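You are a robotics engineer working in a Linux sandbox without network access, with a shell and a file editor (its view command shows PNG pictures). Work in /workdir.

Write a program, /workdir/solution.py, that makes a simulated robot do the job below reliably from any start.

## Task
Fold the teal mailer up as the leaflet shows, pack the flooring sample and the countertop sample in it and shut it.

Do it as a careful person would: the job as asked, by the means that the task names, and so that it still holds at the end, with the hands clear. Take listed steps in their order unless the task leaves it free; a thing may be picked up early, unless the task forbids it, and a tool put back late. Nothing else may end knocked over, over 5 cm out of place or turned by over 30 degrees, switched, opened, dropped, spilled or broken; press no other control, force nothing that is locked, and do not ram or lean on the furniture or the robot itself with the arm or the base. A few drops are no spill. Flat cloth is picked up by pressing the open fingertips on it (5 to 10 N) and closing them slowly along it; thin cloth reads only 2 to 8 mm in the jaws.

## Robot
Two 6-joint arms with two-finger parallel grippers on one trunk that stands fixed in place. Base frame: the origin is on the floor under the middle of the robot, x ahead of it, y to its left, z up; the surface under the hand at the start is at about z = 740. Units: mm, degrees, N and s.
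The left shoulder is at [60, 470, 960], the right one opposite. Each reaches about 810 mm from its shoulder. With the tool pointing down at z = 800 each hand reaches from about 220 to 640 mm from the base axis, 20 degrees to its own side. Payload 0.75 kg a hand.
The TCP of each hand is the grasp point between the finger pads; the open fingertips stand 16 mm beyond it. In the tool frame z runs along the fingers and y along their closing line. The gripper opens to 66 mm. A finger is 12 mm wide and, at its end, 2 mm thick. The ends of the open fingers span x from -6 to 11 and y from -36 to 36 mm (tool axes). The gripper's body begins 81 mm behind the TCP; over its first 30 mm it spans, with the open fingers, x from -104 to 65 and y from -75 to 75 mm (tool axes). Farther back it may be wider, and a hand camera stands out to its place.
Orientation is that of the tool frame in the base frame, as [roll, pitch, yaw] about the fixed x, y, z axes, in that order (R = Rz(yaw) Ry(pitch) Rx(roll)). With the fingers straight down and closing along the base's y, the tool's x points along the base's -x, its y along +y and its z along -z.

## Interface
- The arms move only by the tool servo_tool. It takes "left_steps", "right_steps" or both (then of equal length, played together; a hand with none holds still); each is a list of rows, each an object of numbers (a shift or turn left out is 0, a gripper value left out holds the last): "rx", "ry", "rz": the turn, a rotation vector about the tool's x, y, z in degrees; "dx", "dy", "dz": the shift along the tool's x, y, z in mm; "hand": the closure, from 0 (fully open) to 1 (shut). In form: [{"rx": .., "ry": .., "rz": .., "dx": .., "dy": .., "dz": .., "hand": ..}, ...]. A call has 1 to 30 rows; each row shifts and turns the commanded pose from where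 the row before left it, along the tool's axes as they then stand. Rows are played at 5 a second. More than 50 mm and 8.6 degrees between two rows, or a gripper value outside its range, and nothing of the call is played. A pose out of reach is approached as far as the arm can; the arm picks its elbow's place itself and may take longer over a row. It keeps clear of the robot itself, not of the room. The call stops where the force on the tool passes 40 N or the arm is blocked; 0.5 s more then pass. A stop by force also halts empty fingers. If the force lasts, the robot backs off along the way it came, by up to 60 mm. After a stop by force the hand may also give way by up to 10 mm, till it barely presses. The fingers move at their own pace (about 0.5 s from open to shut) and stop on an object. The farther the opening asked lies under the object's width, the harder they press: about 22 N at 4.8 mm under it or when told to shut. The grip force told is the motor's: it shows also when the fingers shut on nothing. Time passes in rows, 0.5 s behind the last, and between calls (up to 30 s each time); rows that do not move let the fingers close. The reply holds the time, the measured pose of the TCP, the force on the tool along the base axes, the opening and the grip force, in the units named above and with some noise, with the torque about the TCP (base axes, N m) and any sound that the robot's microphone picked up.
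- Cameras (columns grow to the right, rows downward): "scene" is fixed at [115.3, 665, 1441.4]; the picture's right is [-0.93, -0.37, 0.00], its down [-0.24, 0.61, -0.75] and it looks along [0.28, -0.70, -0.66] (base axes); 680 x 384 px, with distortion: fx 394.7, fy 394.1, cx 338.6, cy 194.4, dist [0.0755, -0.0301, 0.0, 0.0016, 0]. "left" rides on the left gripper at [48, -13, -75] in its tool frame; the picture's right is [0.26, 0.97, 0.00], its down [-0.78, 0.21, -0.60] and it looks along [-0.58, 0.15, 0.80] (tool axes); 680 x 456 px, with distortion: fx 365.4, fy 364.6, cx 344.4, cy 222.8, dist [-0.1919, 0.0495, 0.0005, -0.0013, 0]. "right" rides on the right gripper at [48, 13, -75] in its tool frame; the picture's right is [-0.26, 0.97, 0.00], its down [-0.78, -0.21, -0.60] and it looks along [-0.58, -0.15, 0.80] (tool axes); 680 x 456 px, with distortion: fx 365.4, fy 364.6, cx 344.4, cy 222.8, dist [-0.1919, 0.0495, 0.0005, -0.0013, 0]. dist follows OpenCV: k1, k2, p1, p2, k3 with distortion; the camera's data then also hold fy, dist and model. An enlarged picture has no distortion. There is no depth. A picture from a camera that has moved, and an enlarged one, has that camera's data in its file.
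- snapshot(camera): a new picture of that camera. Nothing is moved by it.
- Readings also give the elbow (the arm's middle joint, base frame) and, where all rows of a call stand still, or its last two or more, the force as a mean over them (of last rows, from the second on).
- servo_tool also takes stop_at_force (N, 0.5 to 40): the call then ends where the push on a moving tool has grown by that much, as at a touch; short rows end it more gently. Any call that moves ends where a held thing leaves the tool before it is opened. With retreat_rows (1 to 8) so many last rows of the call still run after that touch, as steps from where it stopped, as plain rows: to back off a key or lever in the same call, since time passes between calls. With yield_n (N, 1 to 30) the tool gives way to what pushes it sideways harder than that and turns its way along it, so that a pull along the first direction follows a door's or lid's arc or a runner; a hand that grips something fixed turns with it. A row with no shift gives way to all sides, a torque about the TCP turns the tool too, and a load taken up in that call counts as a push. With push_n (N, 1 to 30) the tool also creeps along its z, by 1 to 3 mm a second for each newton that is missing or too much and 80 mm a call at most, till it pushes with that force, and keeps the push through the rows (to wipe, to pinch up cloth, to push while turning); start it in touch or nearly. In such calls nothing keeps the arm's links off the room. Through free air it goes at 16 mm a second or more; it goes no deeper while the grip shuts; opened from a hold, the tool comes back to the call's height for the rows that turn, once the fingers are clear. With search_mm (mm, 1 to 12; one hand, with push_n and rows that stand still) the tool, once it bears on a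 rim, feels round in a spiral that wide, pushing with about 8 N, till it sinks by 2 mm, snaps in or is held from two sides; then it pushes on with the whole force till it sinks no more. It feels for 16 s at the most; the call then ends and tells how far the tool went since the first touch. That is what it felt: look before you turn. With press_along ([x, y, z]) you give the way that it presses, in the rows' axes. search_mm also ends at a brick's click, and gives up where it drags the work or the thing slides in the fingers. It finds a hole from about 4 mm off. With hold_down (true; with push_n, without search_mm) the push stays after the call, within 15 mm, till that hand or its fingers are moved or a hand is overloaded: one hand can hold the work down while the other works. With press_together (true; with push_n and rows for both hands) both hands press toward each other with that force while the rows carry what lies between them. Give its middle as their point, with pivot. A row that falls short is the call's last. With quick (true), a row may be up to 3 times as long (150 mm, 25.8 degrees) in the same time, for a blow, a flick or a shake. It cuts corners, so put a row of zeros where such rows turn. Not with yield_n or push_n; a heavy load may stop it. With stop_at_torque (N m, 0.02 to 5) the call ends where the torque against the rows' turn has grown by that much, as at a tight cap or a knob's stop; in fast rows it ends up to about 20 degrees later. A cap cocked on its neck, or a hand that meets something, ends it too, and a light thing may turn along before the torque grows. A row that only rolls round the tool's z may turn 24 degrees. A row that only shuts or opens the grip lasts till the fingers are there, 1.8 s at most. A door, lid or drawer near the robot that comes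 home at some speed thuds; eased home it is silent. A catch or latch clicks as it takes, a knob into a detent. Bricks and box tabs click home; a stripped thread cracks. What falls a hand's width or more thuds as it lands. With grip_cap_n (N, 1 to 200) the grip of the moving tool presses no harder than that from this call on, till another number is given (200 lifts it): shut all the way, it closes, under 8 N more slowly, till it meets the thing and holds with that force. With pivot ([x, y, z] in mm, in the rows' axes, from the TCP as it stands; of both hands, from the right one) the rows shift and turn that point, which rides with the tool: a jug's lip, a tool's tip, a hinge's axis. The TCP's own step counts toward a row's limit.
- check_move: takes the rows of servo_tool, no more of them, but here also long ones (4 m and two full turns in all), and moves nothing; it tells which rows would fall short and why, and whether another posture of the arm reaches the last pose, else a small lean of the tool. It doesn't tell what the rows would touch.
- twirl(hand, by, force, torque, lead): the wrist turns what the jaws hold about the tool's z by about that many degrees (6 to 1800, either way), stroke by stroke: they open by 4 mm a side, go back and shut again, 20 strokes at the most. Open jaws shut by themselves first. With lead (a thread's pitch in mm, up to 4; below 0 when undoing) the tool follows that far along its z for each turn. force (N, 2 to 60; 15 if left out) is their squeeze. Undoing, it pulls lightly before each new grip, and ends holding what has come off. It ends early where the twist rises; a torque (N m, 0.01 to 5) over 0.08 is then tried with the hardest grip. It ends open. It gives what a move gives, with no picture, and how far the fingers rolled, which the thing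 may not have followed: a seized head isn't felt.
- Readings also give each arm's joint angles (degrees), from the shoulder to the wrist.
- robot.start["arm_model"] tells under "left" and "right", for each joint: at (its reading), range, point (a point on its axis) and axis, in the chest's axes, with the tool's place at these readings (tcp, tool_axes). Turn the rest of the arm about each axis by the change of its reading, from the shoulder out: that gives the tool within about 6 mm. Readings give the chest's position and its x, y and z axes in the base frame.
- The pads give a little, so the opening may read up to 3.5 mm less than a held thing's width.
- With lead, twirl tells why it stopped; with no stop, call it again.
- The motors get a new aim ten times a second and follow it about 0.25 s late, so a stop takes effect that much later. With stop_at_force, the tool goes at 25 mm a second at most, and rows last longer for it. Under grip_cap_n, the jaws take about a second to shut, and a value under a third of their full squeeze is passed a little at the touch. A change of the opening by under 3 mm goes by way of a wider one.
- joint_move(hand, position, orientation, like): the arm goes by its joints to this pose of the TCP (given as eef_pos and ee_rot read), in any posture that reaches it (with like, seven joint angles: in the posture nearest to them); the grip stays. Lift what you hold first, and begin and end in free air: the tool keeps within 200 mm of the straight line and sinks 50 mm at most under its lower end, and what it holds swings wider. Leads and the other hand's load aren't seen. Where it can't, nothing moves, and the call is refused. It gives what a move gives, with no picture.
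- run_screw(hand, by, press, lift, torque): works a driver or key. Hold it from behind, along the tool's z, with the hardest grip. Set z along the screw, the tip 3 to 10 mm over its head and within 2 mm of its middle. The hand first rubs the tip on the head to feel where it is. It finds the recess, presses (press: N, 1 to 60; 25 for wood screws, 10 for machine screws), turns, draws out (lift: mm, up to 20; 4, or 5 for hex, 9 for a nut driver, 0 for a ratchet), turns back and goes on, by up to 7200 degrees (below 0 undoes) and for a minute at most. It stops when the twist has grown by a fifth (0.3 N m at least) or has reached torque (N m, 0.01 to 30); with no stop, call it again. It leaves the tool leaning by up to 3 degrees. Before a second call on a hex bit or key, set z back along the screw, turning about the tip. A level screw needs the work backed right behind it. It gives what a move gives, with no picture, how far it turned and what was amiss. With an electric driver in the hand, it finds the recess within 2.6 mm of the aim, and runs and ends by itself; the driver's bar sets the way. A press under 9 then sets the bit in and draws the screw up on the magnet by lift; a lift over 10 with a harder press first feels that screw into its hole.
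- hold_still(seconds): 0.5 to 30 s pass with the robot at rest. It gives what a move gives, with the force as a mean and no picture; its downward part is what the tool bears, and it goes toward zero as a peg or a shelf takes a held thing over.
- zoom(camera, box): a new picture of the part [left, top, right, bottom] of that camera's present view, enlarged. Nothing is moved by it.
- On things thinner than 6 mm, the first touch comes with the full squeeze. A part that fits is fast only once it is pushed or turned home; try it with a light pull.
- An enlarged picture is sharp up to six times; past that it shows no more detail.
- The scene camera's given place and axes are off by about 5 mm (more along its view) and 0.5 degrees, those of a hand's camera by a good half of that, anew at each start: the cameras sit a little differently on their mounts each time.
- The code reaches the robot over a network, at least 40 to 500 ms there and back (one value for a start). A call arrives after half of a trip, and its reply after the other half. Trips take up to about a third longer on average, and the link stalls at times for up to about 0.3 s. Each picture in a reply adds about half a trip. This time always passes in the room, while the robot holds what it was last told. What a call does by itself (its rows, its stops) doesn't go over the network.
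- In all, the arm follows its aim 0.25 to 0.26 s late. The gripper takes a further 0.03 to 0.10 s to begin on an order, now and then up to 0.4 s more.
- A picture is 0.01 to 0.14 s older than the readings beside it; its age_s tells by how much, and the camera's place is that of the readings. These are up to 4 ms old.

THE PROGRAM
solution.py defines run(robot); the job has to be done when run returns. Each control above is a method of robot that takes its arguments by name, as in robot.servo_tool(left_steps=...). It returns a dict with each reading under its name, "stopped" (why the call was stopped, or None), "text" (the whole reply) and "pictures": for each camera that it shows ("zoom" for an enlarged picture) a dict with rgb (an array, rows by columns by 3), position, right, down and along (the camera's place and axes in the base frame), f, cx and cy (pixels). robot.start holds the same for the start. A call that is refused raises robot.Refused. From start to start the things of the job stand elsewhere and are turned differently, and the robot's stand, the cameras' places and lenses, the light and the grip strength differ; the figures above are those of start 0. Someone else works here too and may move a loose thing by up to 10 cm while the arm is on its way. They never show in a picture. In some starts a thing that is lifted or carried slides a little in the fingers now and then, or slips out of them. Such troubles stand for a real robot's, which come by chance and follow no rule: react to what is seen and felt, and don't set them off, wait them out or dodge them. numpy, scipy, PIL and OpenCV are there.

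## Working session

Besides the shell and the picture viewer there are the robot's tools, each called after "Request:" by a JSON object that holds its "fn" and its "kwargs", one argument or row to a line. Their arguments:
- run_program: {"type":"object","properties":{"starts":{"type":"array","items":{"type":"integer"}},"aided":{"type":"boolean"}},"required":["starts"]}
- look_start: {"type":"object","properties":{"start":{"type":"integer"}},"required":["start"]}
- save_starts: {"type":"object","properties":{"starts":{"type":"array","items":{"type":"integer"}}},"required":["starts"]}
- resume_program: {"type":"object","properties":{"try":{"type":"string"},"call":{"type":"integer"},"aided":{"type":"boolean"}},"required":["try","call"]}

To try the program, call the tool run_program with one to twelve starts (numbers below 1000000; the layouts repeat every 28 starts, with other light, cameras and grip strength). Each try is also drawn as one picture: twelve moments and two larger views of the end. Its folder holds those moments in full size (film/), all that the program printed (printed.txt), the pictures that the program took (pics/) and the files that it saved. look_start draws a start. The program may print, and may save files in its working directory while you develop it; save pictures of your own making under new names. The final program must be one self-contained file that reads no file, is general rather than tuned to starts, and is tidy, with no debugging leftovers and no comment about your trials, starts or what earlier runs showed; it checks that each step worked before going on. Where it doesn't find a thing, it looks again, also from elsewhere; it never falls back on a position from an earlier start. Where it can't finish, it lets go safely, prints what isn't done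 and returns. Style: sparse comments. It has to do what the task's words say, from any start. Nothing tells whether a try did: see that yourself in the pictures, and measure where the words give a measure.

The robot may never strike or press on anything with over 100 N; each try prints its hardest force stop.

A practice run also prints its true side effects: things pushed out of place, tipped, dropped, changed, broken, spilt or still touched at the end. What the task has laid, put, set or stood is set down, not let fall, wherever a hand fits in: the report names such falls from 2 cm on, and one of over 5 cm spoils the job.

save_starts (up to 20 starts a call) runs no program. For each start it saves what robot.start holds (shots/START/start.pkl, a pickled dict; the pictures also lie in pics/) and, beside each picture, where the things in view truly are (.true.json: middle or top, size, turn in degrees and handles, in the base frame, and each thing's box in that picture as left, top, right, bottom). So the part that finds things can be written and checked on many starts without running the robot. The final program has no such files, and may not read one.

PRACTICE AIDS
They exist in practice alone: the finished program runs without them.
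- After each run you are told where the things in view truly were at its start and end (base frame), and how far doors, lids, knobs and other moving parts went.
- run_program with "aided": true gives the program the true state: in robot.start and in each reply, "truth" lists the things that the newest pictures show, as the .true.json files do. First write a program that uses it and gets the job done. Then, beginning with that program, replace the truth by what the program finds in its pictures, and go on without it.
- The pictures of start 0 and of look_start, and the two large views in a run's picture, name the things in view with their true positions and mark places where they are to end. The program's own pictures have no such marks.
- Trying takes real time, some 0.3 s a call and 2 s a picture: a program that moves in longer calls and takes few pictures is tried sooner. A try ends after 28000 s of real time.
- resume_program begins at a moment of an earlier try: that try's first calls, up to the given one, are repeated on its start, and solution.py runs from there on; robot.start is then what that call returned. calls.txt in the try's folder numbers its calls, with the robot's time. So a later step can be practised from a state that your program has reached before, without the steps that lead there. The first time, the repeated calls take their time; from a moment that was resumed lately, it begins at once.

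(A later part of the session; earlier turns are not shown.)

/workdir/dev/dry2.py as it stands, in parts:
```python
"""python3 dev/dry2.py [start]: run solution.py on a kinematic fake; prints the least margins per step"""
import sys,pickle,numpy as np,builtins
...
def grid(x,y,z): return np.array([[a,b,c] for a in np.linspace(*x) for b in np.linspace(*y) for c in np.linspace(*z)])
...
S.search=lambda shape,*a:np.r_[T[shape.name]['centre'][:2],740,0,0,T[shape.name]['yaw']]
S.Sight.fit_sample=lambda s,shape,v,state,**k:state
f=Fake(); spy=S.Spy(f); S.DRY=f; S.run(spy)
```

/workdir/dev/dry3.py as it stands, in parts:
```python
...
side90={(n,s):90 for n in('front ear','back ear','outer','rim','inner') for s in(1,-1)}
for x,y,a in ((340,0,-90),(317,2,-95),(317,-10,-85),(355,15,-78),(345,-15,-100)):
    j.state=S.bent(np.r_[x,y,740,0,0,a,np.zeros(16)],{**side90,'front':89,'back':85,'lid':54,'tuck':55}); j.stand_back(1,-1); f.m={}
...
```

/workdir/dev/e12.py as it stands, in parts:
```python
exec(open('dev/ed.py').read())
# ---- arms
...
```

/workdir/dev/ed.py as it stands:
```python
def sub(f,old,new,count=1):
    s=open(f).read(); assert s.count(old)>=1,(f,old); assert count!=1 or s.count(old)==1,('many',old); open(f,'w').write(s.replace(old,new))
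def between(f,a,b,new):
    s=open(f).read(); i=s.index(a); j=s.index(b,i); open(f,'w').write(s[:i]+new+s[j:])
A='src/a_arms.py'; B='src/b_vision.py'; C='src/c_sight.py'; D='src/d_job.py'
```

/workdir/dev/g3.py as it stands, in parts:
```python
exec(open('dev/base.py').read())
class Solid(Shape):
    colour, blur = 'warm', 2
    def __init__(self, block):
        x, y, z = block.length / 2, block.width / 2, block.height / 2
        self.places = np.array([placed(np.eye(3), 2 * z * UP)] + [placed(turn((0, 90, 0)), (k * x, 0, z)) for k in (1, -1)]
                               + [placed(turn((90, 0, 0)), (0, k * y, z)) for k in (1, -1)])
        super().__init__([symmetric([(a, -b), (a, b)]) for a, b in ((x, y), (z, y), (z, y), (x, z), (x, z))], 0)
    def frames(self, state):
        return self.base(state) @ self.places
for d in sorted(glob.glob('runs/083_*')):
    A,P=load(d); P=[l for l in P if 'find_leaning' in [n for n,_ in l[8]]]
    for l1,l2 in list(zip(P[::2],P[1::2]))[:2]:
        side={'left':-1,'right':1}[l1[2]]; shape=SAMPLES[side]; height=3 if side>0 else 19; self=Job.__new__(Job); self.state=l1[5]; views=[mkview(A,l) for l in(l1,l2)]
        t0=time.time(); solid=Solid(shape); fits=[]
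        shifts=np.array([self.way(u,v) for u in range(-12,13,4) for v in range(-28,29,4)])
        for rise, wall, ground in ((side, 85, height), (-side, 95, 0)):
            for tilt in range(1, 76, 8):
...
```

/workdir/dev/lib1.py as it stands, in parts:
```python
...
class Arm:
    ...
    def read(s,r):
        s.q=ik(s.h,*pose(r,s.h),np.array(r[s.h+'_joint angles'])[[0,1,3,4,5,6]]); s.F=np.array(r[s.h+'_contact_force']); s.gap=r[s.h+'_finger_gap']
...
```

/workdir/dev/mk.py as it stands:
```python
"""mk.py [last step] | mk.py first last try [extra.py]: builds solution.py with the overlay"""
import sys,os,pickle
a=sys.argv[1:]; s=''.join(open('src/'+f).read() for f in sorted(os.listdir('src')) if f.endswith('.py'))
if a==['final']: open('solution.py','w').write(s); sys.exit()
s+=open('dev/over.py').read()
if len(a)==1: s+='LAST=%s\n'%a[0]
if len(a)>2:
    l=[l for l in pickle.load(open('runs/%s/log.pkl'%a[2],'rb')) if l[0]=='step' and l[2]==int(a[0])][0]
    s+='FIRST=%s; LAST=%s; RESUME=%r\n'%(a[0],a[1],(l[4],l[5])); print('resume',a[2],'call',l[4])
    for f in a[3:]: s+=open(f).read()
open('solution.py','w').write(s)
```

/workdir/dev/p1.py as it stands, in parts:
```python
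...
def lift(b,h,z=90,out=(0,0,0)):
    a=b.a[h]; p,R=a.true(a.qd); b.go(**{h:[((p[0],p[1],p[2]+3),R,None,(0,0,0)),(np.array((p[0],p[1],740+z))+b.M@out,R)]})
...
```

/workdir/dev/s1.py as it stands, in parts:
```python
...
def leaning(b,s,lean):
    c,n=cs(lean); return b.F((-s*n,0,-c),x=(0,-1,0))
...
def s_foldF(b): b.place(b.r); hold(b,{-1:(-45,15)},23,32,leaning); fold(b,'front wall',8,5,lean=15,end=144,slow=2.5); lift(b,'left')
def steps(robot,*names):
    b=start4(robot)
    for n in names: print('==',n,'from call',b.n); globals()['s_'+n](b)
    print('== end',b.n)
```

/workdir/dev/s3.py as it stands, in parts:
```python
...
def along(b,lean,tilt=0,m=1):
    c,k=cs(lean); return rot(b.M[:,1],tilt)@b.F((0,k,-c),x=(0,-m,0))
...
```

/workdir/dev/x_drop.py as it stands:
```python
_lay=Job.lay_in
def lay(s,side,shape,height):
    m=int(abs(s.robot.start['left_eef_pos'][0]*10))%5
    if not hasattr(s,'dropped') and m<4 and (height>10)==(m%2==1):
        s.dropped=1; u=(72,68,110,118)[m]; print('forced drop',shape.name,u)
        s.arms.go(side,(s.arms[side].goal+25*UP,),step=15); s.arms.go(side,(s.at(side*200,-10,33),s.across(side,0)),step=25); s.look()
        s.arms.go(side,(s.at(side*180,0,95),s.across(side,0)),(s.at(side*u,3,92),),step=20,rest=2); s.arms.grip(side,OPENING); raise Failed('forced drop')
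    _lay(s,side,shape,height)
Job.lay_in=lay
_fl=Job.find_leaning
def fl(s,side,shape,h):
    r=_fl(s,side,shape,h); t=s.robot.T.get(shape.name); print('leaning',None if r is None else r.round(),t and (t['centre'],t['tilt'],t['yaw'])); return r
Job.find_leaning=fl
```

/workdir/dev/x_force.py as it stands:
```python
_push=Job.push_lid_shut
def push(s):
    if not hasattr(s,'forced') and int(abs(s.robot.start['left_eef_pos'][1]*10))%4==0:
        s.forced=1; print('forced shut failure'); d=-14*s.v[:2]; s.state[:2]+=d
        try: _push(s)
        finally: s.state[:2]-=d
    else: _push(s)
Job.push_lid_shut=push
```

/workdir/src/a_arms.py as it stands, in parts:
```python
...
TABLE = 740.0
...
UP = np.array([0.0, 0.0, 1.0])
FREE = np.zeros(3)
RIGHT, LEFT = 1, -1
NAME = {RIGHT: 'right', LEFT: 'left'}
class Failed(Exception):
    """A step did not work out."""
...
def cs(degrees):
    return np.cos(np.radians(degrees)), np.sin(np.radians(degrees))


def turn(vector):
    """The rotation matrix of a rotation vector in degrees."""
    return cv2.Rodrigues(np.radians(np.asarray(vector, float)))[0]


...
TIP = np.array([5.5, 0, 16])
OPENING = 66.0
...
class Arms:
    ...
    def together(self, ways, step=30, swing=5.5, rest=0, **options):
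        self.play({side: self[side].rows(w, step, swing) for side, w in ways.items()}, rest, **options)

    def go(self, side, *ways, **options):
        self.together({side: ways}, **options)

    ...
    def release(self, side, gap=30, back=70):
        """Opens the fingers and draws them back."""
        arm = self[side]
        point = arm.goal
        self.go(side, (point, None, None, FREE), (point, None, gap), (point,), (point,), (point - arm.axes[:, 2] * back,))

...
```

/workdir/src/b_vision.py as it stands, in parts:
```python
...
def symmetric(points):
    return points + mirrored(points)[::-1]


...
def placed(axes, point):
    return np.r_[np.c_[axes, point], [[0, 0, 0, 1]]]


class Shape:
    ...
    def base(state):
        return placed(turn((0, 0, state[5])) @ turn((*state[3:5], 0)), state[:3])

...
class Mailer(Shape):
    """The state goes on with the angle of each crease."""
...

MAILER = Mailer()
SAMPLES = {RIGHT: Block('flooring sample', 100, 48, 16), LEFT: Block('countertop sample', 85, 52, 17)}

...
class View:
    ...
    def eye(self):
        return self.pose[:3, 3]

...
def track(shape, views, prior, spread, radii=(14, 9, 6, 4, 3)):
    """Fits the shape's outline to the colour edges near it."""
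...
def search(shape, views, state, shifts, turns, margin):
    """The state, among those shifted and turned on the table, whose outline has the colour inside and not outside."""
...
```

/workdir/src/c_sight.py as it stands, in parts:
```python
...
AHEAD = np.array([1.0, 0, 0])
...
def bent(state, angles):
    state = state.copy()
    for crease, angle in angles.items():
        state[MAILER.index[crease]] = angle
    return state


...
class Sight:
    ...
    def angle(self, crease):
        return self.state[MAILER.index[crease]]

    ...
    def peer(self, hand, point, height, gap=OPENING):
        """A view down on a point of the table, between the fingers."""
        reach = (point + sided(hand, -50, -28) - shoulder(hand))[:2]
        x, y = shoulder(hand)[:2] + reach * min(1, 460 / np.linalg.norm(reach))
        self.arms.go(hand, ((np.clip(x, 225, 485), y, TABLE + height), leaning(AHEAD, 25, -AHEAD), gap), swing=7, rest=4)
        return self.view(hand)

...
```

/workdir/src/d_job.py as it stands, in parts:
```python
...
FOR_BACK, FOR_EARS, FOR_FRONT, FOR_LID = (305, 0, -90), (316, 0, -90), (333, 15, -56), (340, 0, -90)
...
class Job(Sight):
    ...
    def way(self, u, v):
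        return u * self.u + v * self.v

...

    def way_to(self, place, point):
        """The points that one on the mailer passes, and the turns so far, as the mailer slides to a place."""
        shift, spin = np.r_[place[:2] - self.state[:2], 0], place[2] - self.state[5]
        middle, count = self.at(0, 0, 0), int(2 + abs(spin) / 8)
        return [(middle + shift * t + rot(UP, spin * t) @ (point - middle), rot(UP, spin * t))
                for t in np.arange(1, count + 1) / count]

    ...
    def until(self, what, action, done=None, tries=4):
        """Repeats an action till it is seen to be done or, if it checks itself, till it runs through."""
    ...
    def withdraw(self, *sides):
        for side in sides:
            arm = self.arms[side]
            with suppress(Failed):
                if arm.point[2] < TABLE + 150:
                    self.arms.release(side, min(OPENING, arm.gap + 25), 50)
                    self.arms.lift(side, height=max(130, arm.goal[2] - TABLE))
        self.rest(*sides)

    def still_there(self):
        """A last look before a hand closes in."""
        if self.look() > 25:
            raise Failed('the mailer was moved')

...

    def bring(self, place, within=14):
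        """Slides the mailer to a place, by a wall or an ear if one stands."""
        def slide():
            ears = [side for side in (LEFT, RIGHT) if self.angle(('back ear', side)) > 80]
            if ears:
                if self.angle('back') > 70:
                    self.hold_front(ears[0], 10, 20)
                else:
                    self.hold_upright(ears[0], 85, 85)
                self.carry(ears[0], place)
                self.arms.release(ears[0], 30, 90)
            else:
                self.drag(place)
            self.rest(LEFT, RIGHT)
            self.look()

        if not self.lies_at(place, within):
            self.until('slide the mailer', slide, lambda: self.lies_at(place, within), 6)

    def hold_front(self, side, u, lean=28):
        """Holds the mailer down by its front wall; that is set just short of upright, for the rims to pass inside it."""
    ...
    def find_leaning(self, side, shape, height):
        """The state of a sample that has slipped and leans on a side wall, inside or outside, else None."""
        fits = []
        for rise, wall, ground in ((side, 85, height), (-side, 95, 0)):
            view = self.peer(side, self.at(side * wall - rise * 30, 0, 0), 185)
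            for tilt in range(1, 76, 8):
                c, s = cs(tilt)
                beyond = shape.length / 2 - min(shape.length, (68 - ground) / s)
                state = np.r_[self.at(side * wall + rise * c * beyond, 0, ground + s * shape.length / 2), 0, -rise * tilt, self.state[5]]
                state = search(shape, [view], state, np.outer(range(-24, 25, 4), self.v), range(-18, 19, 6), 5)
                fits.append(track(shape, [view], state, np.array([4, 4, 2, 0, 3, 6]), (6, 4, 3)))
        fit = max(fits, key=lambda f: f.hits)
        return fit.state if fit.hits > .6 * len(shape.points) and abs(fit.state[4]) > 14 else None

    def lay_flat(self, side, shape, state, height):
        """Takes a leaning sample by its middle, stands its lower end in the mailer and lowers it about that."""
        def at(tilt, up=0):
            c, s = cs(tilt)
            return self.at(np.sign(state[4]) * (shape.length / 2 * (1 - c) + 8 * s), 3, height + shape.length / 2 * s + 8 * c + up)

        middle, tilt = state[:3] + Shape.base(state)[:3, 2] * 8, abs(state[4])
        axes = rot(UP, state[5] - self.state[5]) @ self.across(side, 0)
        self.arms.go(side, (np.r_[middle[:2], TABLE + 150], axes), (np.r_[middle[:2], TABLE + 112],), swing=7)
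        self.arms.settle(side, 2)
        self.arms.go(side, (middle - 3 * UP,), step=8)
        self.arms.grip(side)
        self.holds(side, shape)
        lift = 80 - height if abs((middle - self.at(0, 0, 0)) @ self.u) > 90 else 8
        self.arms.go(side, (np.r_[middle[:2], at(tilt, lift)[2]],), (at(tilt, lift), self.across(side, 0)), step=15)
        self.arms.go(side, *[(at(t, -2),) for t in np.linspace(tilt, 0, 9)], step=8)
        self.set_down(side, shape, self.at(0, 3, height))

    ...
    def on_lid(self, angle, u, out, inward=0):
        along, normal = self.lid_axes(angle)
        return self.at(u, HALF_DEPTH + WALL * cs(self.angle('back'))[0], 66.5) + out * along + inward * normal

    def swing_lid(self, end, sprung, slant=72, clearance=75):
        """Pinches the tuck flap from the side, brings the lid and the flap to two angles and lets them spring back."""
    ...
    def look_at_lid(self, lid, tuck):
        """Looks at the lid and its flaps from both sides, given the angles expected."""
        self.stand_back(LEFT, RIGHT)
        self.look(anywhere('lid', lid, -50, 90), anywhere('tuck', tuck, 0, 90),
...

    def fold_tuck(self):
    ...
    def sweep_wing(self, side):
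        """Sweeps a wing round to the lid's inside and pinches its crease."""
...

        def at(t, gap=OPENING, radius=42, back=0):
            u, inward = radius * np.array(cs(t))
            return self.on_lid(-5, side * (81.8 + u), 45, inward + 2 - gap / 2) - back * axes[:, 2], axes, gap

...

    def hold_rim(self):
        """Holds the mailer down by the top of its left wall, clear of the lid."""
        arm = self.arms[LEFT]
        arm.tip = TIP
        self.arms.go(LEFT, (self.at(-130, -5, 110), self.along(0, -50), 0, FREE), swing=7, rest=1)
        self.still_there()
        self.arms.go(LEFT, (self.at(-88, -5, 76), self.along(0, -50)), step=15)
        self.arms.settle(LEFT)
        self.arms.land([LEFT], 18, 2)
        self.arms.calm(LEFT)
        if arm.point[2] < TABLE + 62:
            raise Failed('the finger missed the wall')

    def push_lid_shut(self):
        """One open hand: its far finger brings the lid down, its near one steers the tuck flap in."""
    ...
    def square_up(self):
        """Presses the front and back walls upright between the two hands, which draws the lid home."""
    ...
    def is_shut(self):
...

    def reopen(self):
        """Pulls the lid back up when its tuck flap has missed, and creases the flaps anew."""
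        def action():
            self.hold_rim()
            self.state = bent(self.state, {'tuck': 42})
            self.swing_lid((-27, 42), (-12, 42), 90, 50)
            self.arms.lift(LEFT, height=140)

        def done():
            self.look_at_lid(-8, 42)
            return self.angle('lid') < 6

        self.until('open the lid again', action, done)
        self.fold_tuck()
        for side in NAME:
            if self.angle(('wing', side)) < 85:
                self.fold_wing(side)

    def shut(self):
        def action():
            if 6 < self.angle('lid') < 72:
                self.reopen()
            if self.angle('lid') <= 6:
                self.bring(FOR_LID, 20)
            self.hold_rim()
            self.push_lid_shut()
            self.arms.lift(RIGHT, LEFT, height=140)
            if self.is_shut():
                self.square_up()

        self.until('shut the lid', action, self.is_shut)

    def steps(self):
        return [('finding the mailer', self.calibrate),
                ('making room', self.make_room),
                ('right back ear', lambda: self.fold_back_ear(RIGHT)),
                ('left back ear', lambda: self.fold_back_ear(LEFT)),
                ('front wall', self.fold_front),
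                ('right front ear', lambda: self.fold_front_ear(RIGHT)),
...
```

```bash
cd /workdir; cat > dev/g4.py <<'E'
exec(open('dev/ed.py').read())
sub(B,'''MAILER = Mailer()
''','''class Solid(Shape):
    """A sample seen aslant, with its end and side faces."""
    colour, blur = 'warm', 2

    def __init__(self, block):
        x, y, z = block.length / 2, block.width / 2, block.height / 2
        self.places = np.array([placed(np.eye(3), 2 * z * UP), *(placed(turn((0, 90, 0)), (k * x, 0, z)) for k in (1, -1)),
                                *(placed(turn((90, 0, 0)), (0, k * y, z)) for k in (1, -1))])
        super().__init__([symmetric([(a, -b), (a, b)]) for a, b in ((x, y), (z, y), (z, y), (x, z), (x, z))], 0)

    def frames(self, state):
        return self.base(state) @ self.places


MAILER = Mailer()
''')
between(D,'        fits = []\n','    def lay_flat','''        views = [self.peer(side, self.at(side * u, 0, 0), 185) for u in (55, 125)]
        solid, fits = Solid(shape), []
        shifts = np.array([self.way(u, v) for u, v, _ in grid(12, 28, 4)])
        for rise, wall, ground in ((side, 85, height), (-side, 95, 0)):
            for tilt in range(1, 76, 8):
                c, s = cs(tilt)
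                beyond = shape.length / 2 - min(shape.length, (68 - ground) / s)
                middle = self.at(side * wall + rise * c * beyond, 0, ground + s * shape.length / 2)
                state = search(solid, views, np.r_[middle, 0, -rise * tilt, self.state[5]], shifts, range(-18, 19, 6), 5)
                fits.append(track(solid, views, state, np.array([4, 4, 2, 0, 3, 6]), (6, 4, 3)))
        fit = max(fits, key=lambda f: f.hits * f.share)
        return fit.state if fit.hits > 50 and fit.share > .75 and abs(fit.state[4]) > 14 else None

''')
sub(D,'''    def way_to(self, place, point):''','''    def way_to(self, place, point, least=2):''')
sub(D,'int(2 + abs(spin) / 8)','int(least + abs(spin) / 8)')
sub(D,'if arm.point[2] < TABLE + 150:','if arm.point[2] < TABLE + 150 or arm.gap < 10:')
sub(D,'''    def bring(self, place, within=14):''','''    def shove(self, place):
        """Slides the folded mailer between two fingertips on its side walls."""
        def at(side, out, z, force=0):
            return self.at(side * (95 + out), 0, z), self.along(0, side * 38), 0, -side * force * self.u

        for side in NAME:
            self.arms[side].tip = TIP
        self.arms.together({side: [at(side, 45, 120)] for side in NAME}, swing=7, rest=1)
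        self.still_there()
        self.arms.together({side: [at(side, 20, 28), at(side, 10, 28), at(side, 0, 28, 10)] for side in NAME}, step=10, rest=2)
        ways = {}
        for side in NAME:
            point, axes, _, force = at(side, 0, 28, 10)
            ways[side] = [(p, spin @ axes, 0, spin @ force) for p, spin in self.way_to(place, point, 14)]
        self.arms.together(ways, rest=2)
        self.state[[0, 1, 5]] = place
        self.arms.together({side: [at(side, 4, 28), at(side, 20, 28), at(side, 45, 120)] for side in NAME}, step=15)

    def bring(self, place, within=14):''')
sub(D,'''            if ears:
                if self.angle('back') > 70:''','''            if self.angle('back') > 70 and self.angle('lid') > 6:
                self.shove(place)
            elif ears:
                if self.angle('back') > 70:''')
between(D,'        def at(t, gap=OPENING, radius=42, back=0):','    def hold_rim','''        def at(t, gap=OPENING, radius=36, back=0):
            u, inward = radius * np.array(cs(t))
            return self.on_lid(-5, side * (81.8 + u), 54, inward + 2 - gap / 2) - back * axes[:, 2], axes, gap

        self.arms.go(side, (*at(-48, OPENING, 44, 70), FREE), at(-48, OPENING, 44), swing=7)
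        self.arms.go(side, *map(at, (-25, -5, 15, 30, 45, 60, 75, 90)), *[at(t, 36 * cs(t)[1] + 12) for t in (105, 120, 135)], step=10)
        self.arms.go(side, at(150, 24), at(163, 15, 35), at(171, 10, 33), rest=25)
        if self.arms[side].gap > 18:
            raise Failed('the wing jammed between the fingers')
        self.arms.go(side, at(160, 22), at(140, 38), at(120, 52), at(100, 62), at(85, back=70), step=15)

    def fold_wing(self, side):
        def action():
            self.bring(FOR_LID, 20)
            self.hold_front(-side, 10, 20)
            self.sweep_wing(side)
            self.arms.release(-side)
            self.state = bent(self.state, {('wing', side): 100})
            self.look_at_lid(-8, self.angle('tuck'))
            if self.angle(('wing', side)) < 85:
                raise Failed('the wing sprang back')

        self.until(f'fold the {NAME[side]} wing', action)

''')
between(D,'    def reopen','    def steps','''    def reopen(self):
        """Pulls the lid back up when its flaps have missed, and creases them anew."""
        def action():
            self.bring(FOR_LID, 30)
            self.hold_rim()
            self.state = bent(self.state, {'tuck': 42})
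            self.swing_lid((-27, 42), (-12, 42), 90, 50)
            self.arms.lift(LEFT, height=140)

        def done():
            self.look_at_lid(-8, 42)
            return self.angle('lid') < 6

        if self.angle('lid') > 6:
            self.until('open the lid again', action, done)
        self.fold_tuck()
        for side in NAME:
            self.fold_wing(side)

    def shut(self):
        pushed = False

        def action():
            nonlocal pushed
            if self.angle('lid') < 72 and (pushed or self.angle('lid') > 6):
                self.reopen()
                pushed = False
            self.bring(FOR_LID, 20)
            self.hold_rim()
            pushed = True
            self.push_lid_shut()
            self.arms.lift(RIGHT, LEFT, height=140)
            if self.is_shut():
                self.square_up()

        self.until('shut the lid', action, self.is_shut, 5)

''')
for f in ('dev/dry2.py','dev/dry3.py'): sub(f,'state,**k:state','state,*a,**k:state')
E
python3 dev/g4.py && python3 dev/mk.py && python3 dev/dry2.py && python3 dev/dry3.py
```

```text
finding the mailer ..25 75s 
making room ..33 24s 
right back ear ..89 89s hands=28@fold:1145 rlim2=11@pry:1112
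left back ear ..135 72s hands=28@fold:1145 llim2=11@pry:1112
front wall ..188 106s hands=33@fold:1143
right front ear ..205 55s rplate=11@sweep_front_ear:1192 lplate=13@hold_front:1056
left front ear ..216 38s rplate=13@hold_front:1056 lplate=11@sweep_front_ear:1192
prying the right side flap ..241 36s 
prying the left side flap ..266 36s 
back wall ..282 39s rplate=13@hold_front:1056 lplate=8@action:1243 llim2=10@haul_back_wall:1227
leaning the lid back ..287 23s rreach=17@lean_lid_back:1266 lplate=10@lean_lid_back:1265
right side wall ..319 90s lplate=17@ease_back_wall:1254 hands=14@roll_side:1315
left side wall ..361 116s hands=15@roll_side:1315
packing the samples ..404 77s 
tuck flap ..419 50s 
right wing ..430 39s 
left wing ..441 39s 
shutting the lid ..479 87s 
real 11 t 1089
retry (340, 0, -90) ..54 167s 
  square ..59 19s 
retry (317, 2, -95) ..121 191s lplate=15@hold_front:1056
  square ..126 19s 
retry (317, -10, -85) ..188 190s lplate=10@hold_front:1056
  square ..193 19s 
retry (355, 15, -78) ..252 188s 
  square ..257 19s 
retry (345, -15, -100) ..319 191s 
  square ..324 19s 
flat 1 70 ..343 37s 
flat 1 115 ..362 39s 
peer ..381 60s 
flat -1 70 ..400 34s 
flat -1 115 ..419 39s 
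peer ..438 60s 
```

```bash
cd /workdir; sed -i 's/for x,y,a in ((340,0,-90),(317,2,-95),(317,-10,-85),(355,15,-78),(345,-15,-100)):/for x,y,a in ((403,24,-57),(454,-13,-67),(294,-6,-100),(300,20,-120),(400,-40,-125),(280,0,-70)):/' dev/dry3.py; python3 dev/dry3.py | grep retry
cp -r src dev/src_084
```

```text
retry (403, 24, -57) ..59 187s lq5=6@shove:1015 rfar=14@shove:1015 rlim2=11@shove:1015
retry (454, -13, -67) ..123 188s rfar=-6@shove:1015
retry (294, -6, -100) ..187 189s 
retry (300, 20, -120) ..255 216s rdq=-19@shove:1013 rq5=4@shove:1015 rplate=-21@shove:1015 rlim6=-128@sweep_wing:1596 rlim4=-185@rest:719
retry (400, -40, -125) ..322 208s lreach=19@shove:1013 rdq=4@shove:1015 rlim4=-185@rest:719 rq5=4@shove:1015 lfar=11@shove:1015 llow=35@shove:1015 llim2=7@shove:1015 rlim6=-128@sweep_wing:1596
retry (280, 0, -70) ..389 208s lq5=7@shove:1015 rlim4=-185@rest:719 lplate=-1@shove:1015 rlim6=-128@sweep_wing:1596
```

```bash
cd /workdir; cat > dev/g5.py <<'E'
exec(open('dev/ed.py').read())
between(D,'''        def at(side, out, z, force=0):
            return self.at(side * (95 + out)''','    def bring','''        def way(point, normal, force):
            return point, leaning(normal + AHEAD * np.clip((400 - point[0]) / 100, 0, 1), 32, -AHEAD), 0, -force * normal

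        def at(side, out, z=35, force=0):
            return way(self.at(side * (95 + out), 0, z), side * self.u, force)

        for side in NAME:
            self.arms[side].tip = TIP
        self.arms.together({side: [at(side, 45, 120)] for side in NAME}, swing=7, rest=1)
        self.still_there()
        self.arms.together({side: [at(side, 20), at(side, 10), at(side, 0, force=10)] for side in NAME}, step=10, rest=2)
        self.arms.together({side: [way(p, spin @ self.u * side, 10) for p, spin in self.way_to(place, at(side, 0)[0], 14)]
                            for side in NAME}, rest=2)
        self.state[[0, 1, 5]] = place
        self.arms.together({side: [at(side, 4), at(side, 20), at(side, 45, 120)] for side in NAME}, step=15)

''')
E
python3 dev/g5.py; python3 dev/mk.py; python3 dev/dry3.py | grep retry
```

```text
retry (403, 24, -57) ..59 186s 
retry (454, -13, -67) ..123 188s rfar=1@shove:1018
retry (294, -6, -100) ..187 188s 
retry (300, 20, -120) ..251 188s 
retry (400, -40, -125) ..315 188s lreach=19@shove:1016 lfar=17@shove:1018 llim2=9@shove:1018
retry (280, 0, -70) ..379 188s 
```

```bash
cd /workdir; rm -rf dev/src_084; cp -r src dev/src_084; python3 dev/mk.py; sed 's/%4==0/%3==0/' dev/x_force.py >> solution.py; sed 's/%5$/%10/' dev/x_drop.py >> solution.py; tail -22 solution.py; python3 -c "import ast;ast.parse(open('solution.py').read())"
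```

```text
        if not DRY: pickle.dump(LOG,open('log.pkl','wb'))
_push=Job.push_lid_shut
def push(s):
    if not hasattr(s,'forced') and int(abs(s.robot.start['left_eef_pos'][1]*10))%3==0:
        s.forced=1; print('forced shut failure'); d=-14*s.v[:2]; s.state[:2]+=d
        try: _push(s)
        finally: s.state[:2]-=d
    else: _push(s)
Job.push_lid_shut=push
_lay=Job.lay_in
def lay(s,side,shape,height):
    m=int(abs(s.robot.start['left_eef_pos'][0]*10))%10
    if not hasattr(s,'dropped') and m<4 and (height>10)==(m%2==1):
        s.dropped=1; u=(72,68,110,118)[m]; print('forced drop',shape.name,u)
        s.arms.go(side,(s.arms[side].goal+25*UP,),step=15); s.arms.go(side,(s.at(side*200,-10,33),s.across(side,0)),step=25); s.look()
        s.arms.go(side,(s.at(side*180,0,95),s.across(side,0)),(s.at(side*u,3,92),),step=20,rest=2); s.arms.grip(side,OPENING); raise Failed('forced drop')
    _lay(s,side,shape,height)
Job.lay_in=lay
_fl=Job.find_leaning
def fl(s,side,shape,h):
    r=_fl(s,side,shape,h); t=s.robot.T.get(shape.name); print('leaning',None if r is None else r.round(),t and (t['centre'],t['tilt'],t['yaw'])); return r
Job.find_leaning=fl
```

Request:
{"fn": "run_program", "kwargs": {
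  "starts": [56,57,58,60,62,63,66,69,73,76,78,81],
  "aided": true
}}

```text
start 56: the program ran to its end; ended at 1468 s after 828 calls; force stops 0; side effects: none; picture: runs/084_start56/film.png
truly, at the start (base frame, mm): teal mailer middle [348.0, -41.0, 741.0], turned -113.0 degrees; flooring sample middle [344.0, -343.0, 748.0], turned 141.0 degrees; teal mailer inside top [351.0, -43.0, 743.0], turned -113.0 degrees; countertop sample middle [401.0, 323.0, 748.0], turned -73.0 degrees; teal mailer right lid wing middle [468.0, -209.0, 741.0], turned to 0.0 degrees (shut 90.0, open 0.0); teal mailer right back ear middle [382.0, -182.0, 741.0], turned to 0.0 degrees (shut 90.0, open 0.0); teal mailer lid middle [510.0, -112.0, 741.0], turned to -0.0 degrees (shut 90.0, open 0.0); teal mailer right wall top middle [283.0, -190.0, 741.0], turned to 0.0 degrees (shut 90.0, open 0.0); teal mailer tuck flap middle [586.0, -145.0, 741.0], turned to -0.0 degrees (shut 90.0, open 0.0); teal mailer right inner wall middle [269.0, -222.0, 741.0], turned to 0.0 degrees (shut 90.0, open 0.0); teal mailer right outer wall middle [298.0, -157.0, 741.0], turned to -0.0 degrees (shut 90.0, open 0.0); teal mailer back wall middle [430.0, -77.0, 741.0], turned to -0.0 degrees (shut 90.0, open 0.0); teal mailer left front ear middle [313.0, 99.0, 741.0], turned to -0.0 degrees (shut 90.0, open 0.0); teal mailer front wall middle [266.0, -6.0, 741.0], turned to 0.0 degrees (shut 90.0, open 0.0); teal mailer left outer wall middle [398.0, 74.0, 741.0], turned to -0.0 degrees (shut 90.0, open 0.0); teal mailer left wall top middle [412.0, 107.0, 741.0], turned to 0.0 degrees (shut 90.0, open 0.0)
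truly, at the end (base frame, mm): teal mailer middle [341.0, 2.0, 741.0], turned -95.0 degrees; model steps middle [345.0, 485.0, 748.0], turned -90.0 degrees; model bed middle [260.0, 465.0, 753.0], turned -90.0 degrees; teal mailer left wall top middle [349.0, 92.0, 806.0], turned to 91.3 degrees (shut 90.0, open 0.0); teal mailer right wall top middle [333.0, -88.0, 806.0], turned to 91.4 degrees (shut 90.0, open 0.0); teal mailer left outer wall middle [349.0, 95.0, 774.0], turned to 89.6 degrees (shut 90.0, open 0.0); model roof middle [475.0, 525.0, 763.0], turned -88.0 degrees; model sofa middle [255.0, 540.0, 752.0], turned -90.0 degrees; teal mailer right outer wall middle [332.0, -91.0, 774.0], turned to 89.6 degrees (shut 90.0, open 0.0); teal mailer left inner wall middle [348.0, 88.0, 774.0], turned to 88.1 degrees (shut 90.0, open 0.0); teal mailer left lid wing middle [351.0, 80.0, 781.0], turned to 97.5 degrees (shut 90.0, open 0.0); teal mailer right inner wall middle [333.0, -84.0, 774.0], turned to 88.0 degrees (shut 90.0, open 0.0); teal mailer right lid wing middle [337.0, -77.0, 781.0], turned to 96.3 degrees (shut 90.0, open 0.0); model porch middle [335.0, 575.0, 758.0], turned -90.0 degrees; teal mailer lid middle [343.0, 2.0, 804.0], turned to 92.9 degrees (shut 90.0, open 0.0); model kitchen counter middle [255.0, 630.0, 756.0], turned -90.0 degrees
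truly, parts that move: teal mailer right lid wing turns from 90 (shut) to 0 (open) degrees: 0 at the start, 0 to 165.5 on the way, 96.3 at the end; teal mailer right back ear turns from 90 (shut) to 0 (open) degrees: 0 at the start, 0 to 172 on the way, 89.5 at the end; teal mailer lid turns from 90 (shut) to 0 (open) degrees: -0 at the start, -60.4 to 98 on the way, 92.9 at the end; teal mailer right wall top turns from 90 (shut) to 0 (open) degrees: 0 at the start, -0.3 to 98.1 on the way, 91.4 at the end; teal mailer tuck flap turns from 90 (shut) to 0 (open) degrees: -0 at the start, -3.4 to 110 on the way, 86.6 at the end; teal mailer right inner wall turns from 90 (shut) to 0 (open) degrees: 0 at the start, -0.1 to 109.2 on the way, 88 at the end; teal mailer right outer wall turns from 90 (shut) to 0 (open) degrees: -0 at the start, -0.2 to 90.7 on the way, 89.6 at the end; teal mailer back wall turns from 90 (shut) to 0 (open) degrees: -0 at the start, -0.9 to 92.4 on the way, 89.3 at the end
real 2442 t 1467

start 57: the program ran to its end; ended at 1823 s after 1120 calls; force stops 0; side effects: countertop sample was let fall 4 cm into its place; picture: runs/084_start57/film.png
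truly, at the start (base frame, mm): teal mailer middle [296.0, 4.0, 741.0], turned -89.0 degrees; flooring sample middle [421.0, -326.0, 748.0], turned 71.0 degrees; teal mailer inside top [300.0, 4.0, 743.0], turned -89.0 degrees; countertop sample middle [317.0, 360.0, 748.0], turned 180.0 degrees; teal mailer left back ear middle [383.0, 120.0, 741.0], turned to 0.0 degrees (shut 90.0, open 0.0); teal mailer left wall top middle [295.0, 166.0, 741.0], turned to 0.0 degrees (shut 90.0, open 0.0); teal mailer left inner wall middle [295.0, 201.0, 741.0], turned to 0.0 degrees (shut 90.0, open 0.0); teal mailer left outer wall middle [295.0, 130.0, 741.0], turned to -0.0 degrees (shut 90.0, open 0.0); teal mailer left lid wing middle [472.0, 111.0, 741.0], turned to 0.0 degrees (shut 90.0, open 0.0); teal mailer right outer wall middle [297.0, -122.0, 741.0], turned to -0.0 degrees (shut 90.0, open 0.0); teal mailer right wall top middle [298.0, -158.0, 741.0], turned to 0.0 degrees (shut 90.0, open 0.0); teal mailer right back ear middle [385.0, -110.0, 741.0], turned to 0.0 degrees (shut 90.0, open 0.0); teal mailer right inner wall middle [298.0, -193.0, 741.0], turned to 0.0 degrees (shut 90.0, open 0.0); teal mailer back wall middle [386.0, 5.0, 741.0], turned to -0.0 degrees (shut 90.0, open 0.0); teal mailer left front ear middle [208.0, 118.0, 741.0], turned to -0.0 degrees (shut 90.0, open 0.0); teal mailer lid middle [473.0, 5.0, 741.0], turned to -0.0 degrees (shut 90.0, open 0.0)
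truly, at the end (base frame, mm): teal mailer middle [336.0, -2.0, 741.0], turned -91.0 degrees; flooring sample middle [329.0, -1.0, 751.0], turned -90.0 degrees; teal mailer inside top [340.0, -2.0, 743.0], turned -91.0 degrees; countertop sample middle [341.0, 72.0, 785.0], turned -139.0 degrees; teal mailer right lid wing middle [431.0, -110.0, 850.0], turned to 0.5 degrees (shut 90.0, open 0.0); teal mailer left lid wing middle [435.0, 102.0, 850.0], turned to 0.2 degrees (shut 90.0, open 0.0); teal mailer right wall top middle [335.0, -92.0, 806.0], turned to 91.9 degrees (shut 90.0, open 0.0); teal mailer left wall top middle [338.0, 88.0, 806.0], turned to 93.4 degrees (shut 90.0, open 0.0); teal mailer right outer wall middle [335.0, -95.0, 774.0], turned to 89.6 degrees (shut 90.0, open 0.0); teal mailer left outer wall middle [338.0, 92.0, 774.0], turned to 89.6 degrees (shut 90.0, open 0.0); teal mailer right front ear middle [302.0, -91.0, 773.0], turned to 89.5 degrees (shut 90.0, open 0.0); teal mailer left front ear middle [305.0, 89.0, 773.0], turned to 89.5 degrees (shut 90.0, open 0.0); teal mailer right inner wall middle [335.0, -88.0, 774.0], turned to 87.5 degrees (shut 90.0, open 0.0); teal mailer right back ear middle [369.0, -93.0, 775.0], turned to 89.5 degrees (shut 90.0, open 0.0); teal mailer left inner wall middle [338.0, 84.0, 774.0], turned to 85.9 degrees (shut 90.0, open 0.0); teal mailer left back ear middle [372.0, 88.0, 775.0], turned to 89.5 degrees (shut 90.0, open 0.0)
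truly, parts that move: teal mailer left back ear turns from 90 (shut) to 0 (open) degrees: 0 at the start, 0 to 172 on the way, 89.5 at the end; teal mailer left wall top turns from 90 (shut) to 0 (open) degrees: 0 at the start, -0.2 to 96.5 on the way, 93.4 at the end; teal mailer left inner wall turns from 90 (shut) to 0 (open) degrees: 0 at the start, -0.1 to 109.5 on the way, 85.9 at the end; teal mailer left outer wall turns from 90 (shut) to 0 (open) degrees: -0 at the start, -0.1 to 90.9 on the way, 89.6 at the end; teal mailer left lid wing turns from 90 (shut) to 0 (open) degrees: 0 at the start, 0 to 0.3 on the way, 0.2 at the end; teal mailer right outer wall turns from 90 (shut) to 0 (open) degrees: -0 at the start, -0.1 to 90.8 on the way, 89.6 at the end; teal mailer right wall top turns from 90 (shut) to 0 (open) degrees: 0 at the start, -0.4 to 98.4 on the way, 91.9 at the end; teal mailer right back ear turns from 90 (shut) to 0 (open) degrees: 0 at the start, 0 to 172 on the way, 89.5 at the end
forced drop countertop sample 68
leaning None ([341.0, 72.0, 785.0], 90, 97.0)
leaning None ([341.0, 72.0, 785.0], 90, -146.0)
leaning None ([341.0, 72.0, 785.0], 90, -145.0)
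leaning None ([341.0, 72.0, 785.0], 90, -143.0)
leaning None ([341.0, 72.0, 785.0], 90, -142.0)
leaning None ([341.0, 72.0, 785.0], 90, -140.0)
FAILED packing the samples could not pack the countertop sample
real 2715 t 1822

start 58: the program ran to its end; ended at 1397 s after 765 calls; force stops 0; side effects: none; picture: runs/084_start58/film.png
truly, at the start (base frame, mm): teal mailer middle [341.0, -97.0, 741.0], turned -91.0 degrees; flooring sample middle [419.0, -410.0, 748.0], turned 38.0 degrees; teal mailer inside top [345.0, -97.0, 743.0], turned -91.0 degrees; countertop sample middle [379.0, 246.0, 748.0], turned -151.0 degrees; teal mailer left inner wall middle [343.0, 100.0, 741.0], turned to 0.0 degrees (shut 90.0, open 0.0); teal mailer left wall top middle [342.0, 65.0, 741.0], turned to 0.0 degrees (shut 90.0, open 0.0); teal mailer left outer wall middle [342.0, 29.0, 741.0], turned to -0.0 degrees (shut 90.0, open 0.0); teal mailer right wall top middle [339.0, -259.0, 741.0], turned to 0.0 degrees (shut 90.0, open 0.0); teal mailer right outer wall middle [339.0, -223.0, 741.0], turned to -0.0 degrees (shut 90.0, open 0.0); teal mailer right inner wall middle [339.0, -294.0, 741.0], turned to 0.0 degrees (shut 90.0, open 0.0); teal mailer left back ear middle [430.0, 17.0, 741.0], turned to 0.0 degrees (shut 90.0, open 0.0); teal mailer left front ear middle [254.0, 19.0, 741.0], turned to -0.0 degrees (shut 90.0, open 0.0); teal mailer right front ear middle [252.0, -211.0, 741.0], turned to -0.0 degrees (shut 90.0, open 0.0); teal mailer right back ear middle [427.0, -213.0, 741.0], turned to 0.0 degrees (shut 90.0, open 0.0); teal mailer left lid wing middle [518.0, 7.0, 741.0], turned to 0.0 degrees (shut 90.0, open 0.0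); teal mailer front wall middle [252.0, -96.0, 741.0], turned to 0.0 degrees (shut 90.0, open 0.0)
truly, at the end (base frame, mm): teal mailer middle [340.0, 4.0, 741.0], turned -89.0 degrees; flooring sample middle [419.0, -410.0, 748.0], turned 38.0 degrees; teal mailer inside top [344.0, 4.0, 743.0], turned -89.0 degrees; countertop sample middle [381.0, 310.0, 748.0], turned 180.0 degrees; teal mailer left lid wing middle [437.0, 111.0, 848.0], turned to 0.1 degrees (shut 90.0, open 0.0); teal mailer right wall top middle [341.0, -86.0, 806.0], turned to 91.8 degrees (shut 90.0, open 0.0); teal mailer left wall top middle [339.0, 94.0, 806.0], turned to 92.5 degrees (shut 90.0, open 0.0); teal mailer right lid wing middle [439.0, -101.0, 848.0], turned to 0.1 degrees (shut 90.0, open 0.0); teal mailer right outer wall middle [341.0, -90.0, 774.0], turned to 89.6 degrees (shut 90.0, open 0.0); teal mailer left outer wall middle [339.0, 97.0, 774.0], turned to 89.6 degrees (shut 90.0, open 0.0); teal mailer right front ear middle [309.0, -87.0, 773.0], turned to 89.5 degrees (shut 90.0, open 0.0); teal mailer left front ear middle [307.0, 94.0, 773.0], turned to 89.5 degrees (shut 90.0, open 0.0); teal mailer right inner wall middle [341.0, -83.0, 774.0], turned to 87.6 degrees (shut 90.0, open 0.0); teal mailer left inner wall middle [339.0, 90.0, 774.0], turned to 86.9 degrees (shut 90.0, open 0.0); teal mailer right back ear middle [376.0, -86.0, 775.0], turned to 89.5 degrees (shut 90.0, open 0.0); teal mailer left back ear middle [373.0, 94.0, 775.0], turned to 89.5 degrees (shut 90.0, open 0.0)
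truly, parts that move: teal mailer left inner wall turns from 90 (shut) to 0 (open) degrees: 0 at the start, -0.1 to 108.7 on the way, 86.9 at the end; teal mailer left wall top turns from 90 (shut) to 0 (open) degrees: 0 at the start, -0.3 to 94.1 on the way, 92.5 at the end; teal mailer left outer wall turns from 90 (shut) to 0 (open) degrees: -0 at the start, -0.2 to 91 on the way, 89.6 at the end; teal mailer right wall top turns from 90 (shut) to 0 (open) degrees: 0 at the start, -0.3 to 98.2 on the way, 91.8 at the end; teal mailer right outer wall turns from 90 (shut) to 0 (open) degrees: -0 at the start, -0.2 to 90.8 on the way, 89.6 at the end; teal mailer right inner wall turns from 90 (shut) to 0 (open) degrees: 0 at the start, -0.1 to 109.5 on the way, 87.6 at the end; teal mailer left back ear turns from 90 (shut) to 0 (open) degrees: 0 at the start, 0 to 172 on the way, 89.5 at the end; teal mailer left front ear turns from 90 (shut) to 0 (open) degrees: -0 at the start, -56 to 172 on the way, 89.5 at the end
FAILED packing the samples could not pack the flooring sample
real 2212 t 1396

start 60: the program ran to its end; ended at 1419 s after 777 calls; force stops 1, the hardest at 40 N; side effects: none; picture: runs/084_start60/film.png
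truly, at the start (base frame, mm): teal mailer middle [339.0, 38.0, 741.0], turned -89.0 degrees; flooring sample middle [428.0, -337.0, 748.0], turned 99.0 degrees; teal mailer inside top [343.0, 38.0, 743.0], turned -89.0 degrees; countertop sample middle [332.0, 350.0, 748.0], turned 54.0 degrees; teal mailer left outer wall middle [337.0, 164.0, 741.0], turned to -0.0 degrees (shut 90.0, open 0.0); teal mailer left wall top middle [337.0, 200.0, 741.0], turned to 0.0 degrees (shut 90.0, open 0.0); teal mailer left front ear middle [250.0, 152.0, 741.0], turned to -0.0 degrees (shut 90.0, open 0.0); teal mailer left inner wall middle [336.0, 235.0, 741.0], turned to 0.0 degrees (shut 90.0, open 0.0); teal mailer left back ear middle [425.0, 155.0, 741.0], turned to 0.0 degrees (shut 90.0, open 0.0); teal mailer front wall middle [250.0, 37.0, 741.0], turned to 0.0 degrees (shut 90.0, open 0.0); teal mailer back wall middle [428.0, 40.0, 741.0], turned to -0.0 degrees (shut 90.0, open 0.0); teal mailer right inner wall middle [342.0, -159.0, 741.0], turned to 0.0 degrees (shut 90.0, open 0.0); teal mailer right wall top middle [341.0, -124.0, 741.0], turned to 0.0 degrees (shut 90.0, open 0.0); teal mailer right outer wall middle [341.0, -88.0, 741.0], turned to -0.0 degrees (shut 90.0, open 0.0); teal mailer right front ear middle [253.0, -78.0, 741.0], turned to -0.0 degrees (shut 90.0, open 0.0); teal mailer left lid wing middle [514.0, 147.0, 741.0], turned to 0.0 degrees (shut 90.0, open 0.0)
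truly, at the end (base frame, mm): teal mailer middle [341.0, -5.0, 741.0], turned -96.0 degrees; teal mailer right wall top middle [332.0, -94.0, 806.0], turned to 92.2 degrees (shut 90.0, open 0.0); teal mailer left wall top middle [350.0, 85.0, 806.0], turned to 92.3 degrees (shut 90.0, open 0.0); model bed middle [260.0, 515.0, 753.0], turned -90.0 degrees; model steps middle [345.0, 535.0, 748.0], turned -90.0 degrees; teal mailer right outer wall middle [331.0, -98.0, 774.0], turned to 89.6 degrees (shut 90.0, open 0.0); teal mailer left outer wall middle [351.0, 88.0, 774.0], turned to 89.6 degrees (shut 90.0, open 0.0); teal mailer right inner wall middle [332.0, -91.0, 774.0], turned to 87.2 degrees (shut 90.0, open 0.0); teal mailer right lid wing middle [336.0, -85.0, 781.0], turned to 94.5 degrees (shut 90.0, open 0.0); teal mailer left lid wing middle [352.0, 76.0, 781.0], turned to 90.4 degrees (shut 90.0, open 0.0); teal mailer left inner wall middle [350.0, 81.0, 774.0], turned to 87.1 degrees (shut 90.0, open 0.0); model roof middle [475.0, 575.0, 763.0], turned -88.0 degrees; model sofa middle [255.0, 590.0, 752.0], turned -90.0 degrees; model porch middle [335.0, 625.0, 758.0], turned -90.0 degrees; teal mailer lid middle [343.0, -5.0, 805.0], turned to 92.4 degrees (shut 90.0, open 0.0); teal mailer back wall middle [398.0, -10.0, 774.0], turned to 89.3 degrees (shut 90.0, open 0.0)
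truly, parts that move: teal mailer left outer wall turns from 90 (shut) to 0 (open) degrees: -0 at the start, -0.1 to 90.8 on the way, 89.6 at the end; teal mailer left wall top turns from 90 (shut) to 0 (open) degrees: 0 at the start, -0.1 to 94.3 on the way, 92.3 at the end; teal mailer left front ear turns from 90 (shut) to 0 (open) degrees: -0 at the start, -43.3 to 172 on the way, 89.5 at the end; teal mailer left inner wall turns from 90 (shut) to 0 (open) degrees: 0 at the start, -0.1 to 108.7 on the way, 87.1 at the end; teal mailer left back ear turns from 90 (shut) to 0 (open) degrees: 0 at the start, 0 to 172 on the way, 89.5 at the end; teal mailer front wall turns from 90 (shut) to 0 (open) degrees: 0 at the start, 0 to 150.7 on the way, 91.2 at the end; teal mailer back wall turns from 90 (shut) to 0 (open) degrees: -0 at the start, -0.2 to 91.7 on the way, 89.3 at the end; teal mailer right inner wall turns from 90 (shut) to 0 (open) degrees: 0 at the start, -0.1 to 108.8 on the way, 87.2 at the end
real 2346 t 1418

start 62: the program ran to its end; ended at 1679 s after 903 calls; force stops 0; side effects: none; picture: runs/084_start62/film.png
truly, at the start (base frame, mm): teal mailer middle [307.0, 96.0, 741.0], turned -101.0 degrees; flooring sample middle [481.0, -273.0, 748.0], turned -179.0 degrees; teal mailer inside top [311.0, 95.0, 743.0], turned -101.0 degrees; countertop sample middle [512.0, 276.0, 748.0], turned 131.0 degrees; teal mailer right back ear middle [371.0, -34.0, 741.0], turned to 0.0 degrees (shut 90.0, open 0.0); teal mailer right wall top middle [276.0, -63.0, 741.0], turned to 0.0 degrees (shut 90.0, open 0.0); teal mailer right outer wall middle [283.0, -28.0, 741.0], turned to -0.0 degrees (shut 90.0, open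 0.0); teal mailer right inner wall middle [269.0, -97.0, 741.0], turned to 0.0 degrees (shut 90.0, open 0.0); teal mailer right lid wing middle [460.0, -42.0, 741.0], turned to 0.0 degrees (shut 90.0, open 0.0); teal mailer back wall middle [395.0, 79.0, 741.0], turned to -0.0 degrees (shut 90.0, open 0.0); teal mailer right front ear middle [199.0, 0.0, 741.0], turned to -0.0 degrees (shut 90.0, open 0.0); teal mailer left outer wall middle [332.0, 220.0, 741.0], turned to -0.0 degrees (shut 90.0, open 0.0); teal mailer left wall top middle [339.0, 255.0, 741.0], turned to 0.0 degrees (shut 90.0, open 0.0); teal mailer left inner wall middle [345.0, 289.0, 741.0], turned to 0.0 degrees (shut 90.0, open 0.0); teal mailer left back ear middle [415.0, 192.0, 741.0], turned to 0.0 degrees (shut 90.0, open 0.0); teal mailer lid middle [480.0, 62.0, 741.0], turned to -0.0 degrees (shut 90.0, open 0.0)
truly, at the end (base frame, mm): teal mailer middle [321.0, -4.0, 741.0], turned -94.0 degrees; flooring sample middle [327.0, 2.0, 751.0], turned 88.0 degrees; teal mailer inside top [325.0, -4.0, 743.0], turned -94.0 degrees; countertop sample middle [325.0, 7.0, 767.0], turned -93.0 degrees; teal mailer right lid wing middle [365.0, -113.0, 862.0], turned to 14.0 degrees (shut 90.0, open 0.0); teal mailer left lid wing middle [387.0, 97.0, 862.0], turned to 0.1 degrees (shut 90.0, open 0.0); teal mailer right wall top middle [314.0, -94.0, 806.0], turned to 91.7 degrees (shut 90.0, open 0.0); teal mailer left wall top middle [328.0, 86.0, 806.0], turned to 92.1 degrees (shut 90.0, open 0.0); teal mailer right outer wall middle [314.0, -97.0, 774.0], turned to 89.6 degrees (shut 90.0, open 0.0); teal mailer right back ear middle [345.0, -96.0, 772.0], turned to 89.5 degrees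 (shut 90.0, open 0.0); teal mailer right inner wall middle [315.0, -90.0, 774.0], turned to 87.7 degrees (shut 90.0, open 0.0); teal mailer right front ear middle [284.0, -91.0, 772.0], turned to 89.5 degrees (shut 90.0, open 0.0); teal mailer left outer wall middle [329.0, 89.0, 774.0], turned to 89.6 degrees (shut 90.0, open 0.0); teal mailer left front ear middle [298.0, 88.0, 772.0], turned to 89.5 degrees (shut 90.0, open 0.0); teal mailer left inner wall middle [328.0, 82.0, 774.0], turned to 87.3 degrees (shut 90.0, open 0.0); teal mailer left back ear middle [359.0, 84.0, 772.0], turned to 89.5 degrees (shut 90.0, open 0.0)
truly, parts that move: teal mailer right back ear turns from 90 (shut) to 0 (open) degrees: 0 at the start, 0 to 172 on the way, 89.5 at the end; teal mailer right wall top turns from 90 (shut) to 0 (open) degrees: 0 at the start, -0.2 to 98.2 on the way, 91.7 at the end; teal mailer right outer wall turns from 90 (shut) to 0 (open) degrees: -0 at the start, -0.2 to 90.7 on the way, 89.6 at the end; teal mailer right inner wall turns from 90 (shut) to 0 (open) degrees: 0 at the start, -0.1 to 99.8 on the way, 87.7 at the end; teal mailer right lid wing turns from 90 (shut) to 0 (open) degrees: 0 at the start, 0 to 21.9 on the way, 14 at the end; teal mailer back wall turns from 90 (shut) to 0 (open) degrees: -0 at the start, -0.3 to 91.5 on the way, 91.2 at the end; teal mailer right front ear turns from 90 (shut) to 0 (open) degrees: -0 at the start, -41.9 to 172 on the way, 89.5 at the end; teal mailer left outer wall turns from 90 (shut) to 0 (open) degrees: -0 at the start, -0.2 to 91 on the way, 89.6 at the end
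forced drop flooring sample 72
leaning [ 346.  -68.  788.    0.  -62. -102.] ([346.0, -59.0, 789.0], 57, 90.0)
FAILED right wing could not fold the right wing
real 2705 t 1677

start 63: the program ran to its end; ended at 1308 s after 739 calls; force stops 0; side effects: none; picture: runs/084_start63/film.png
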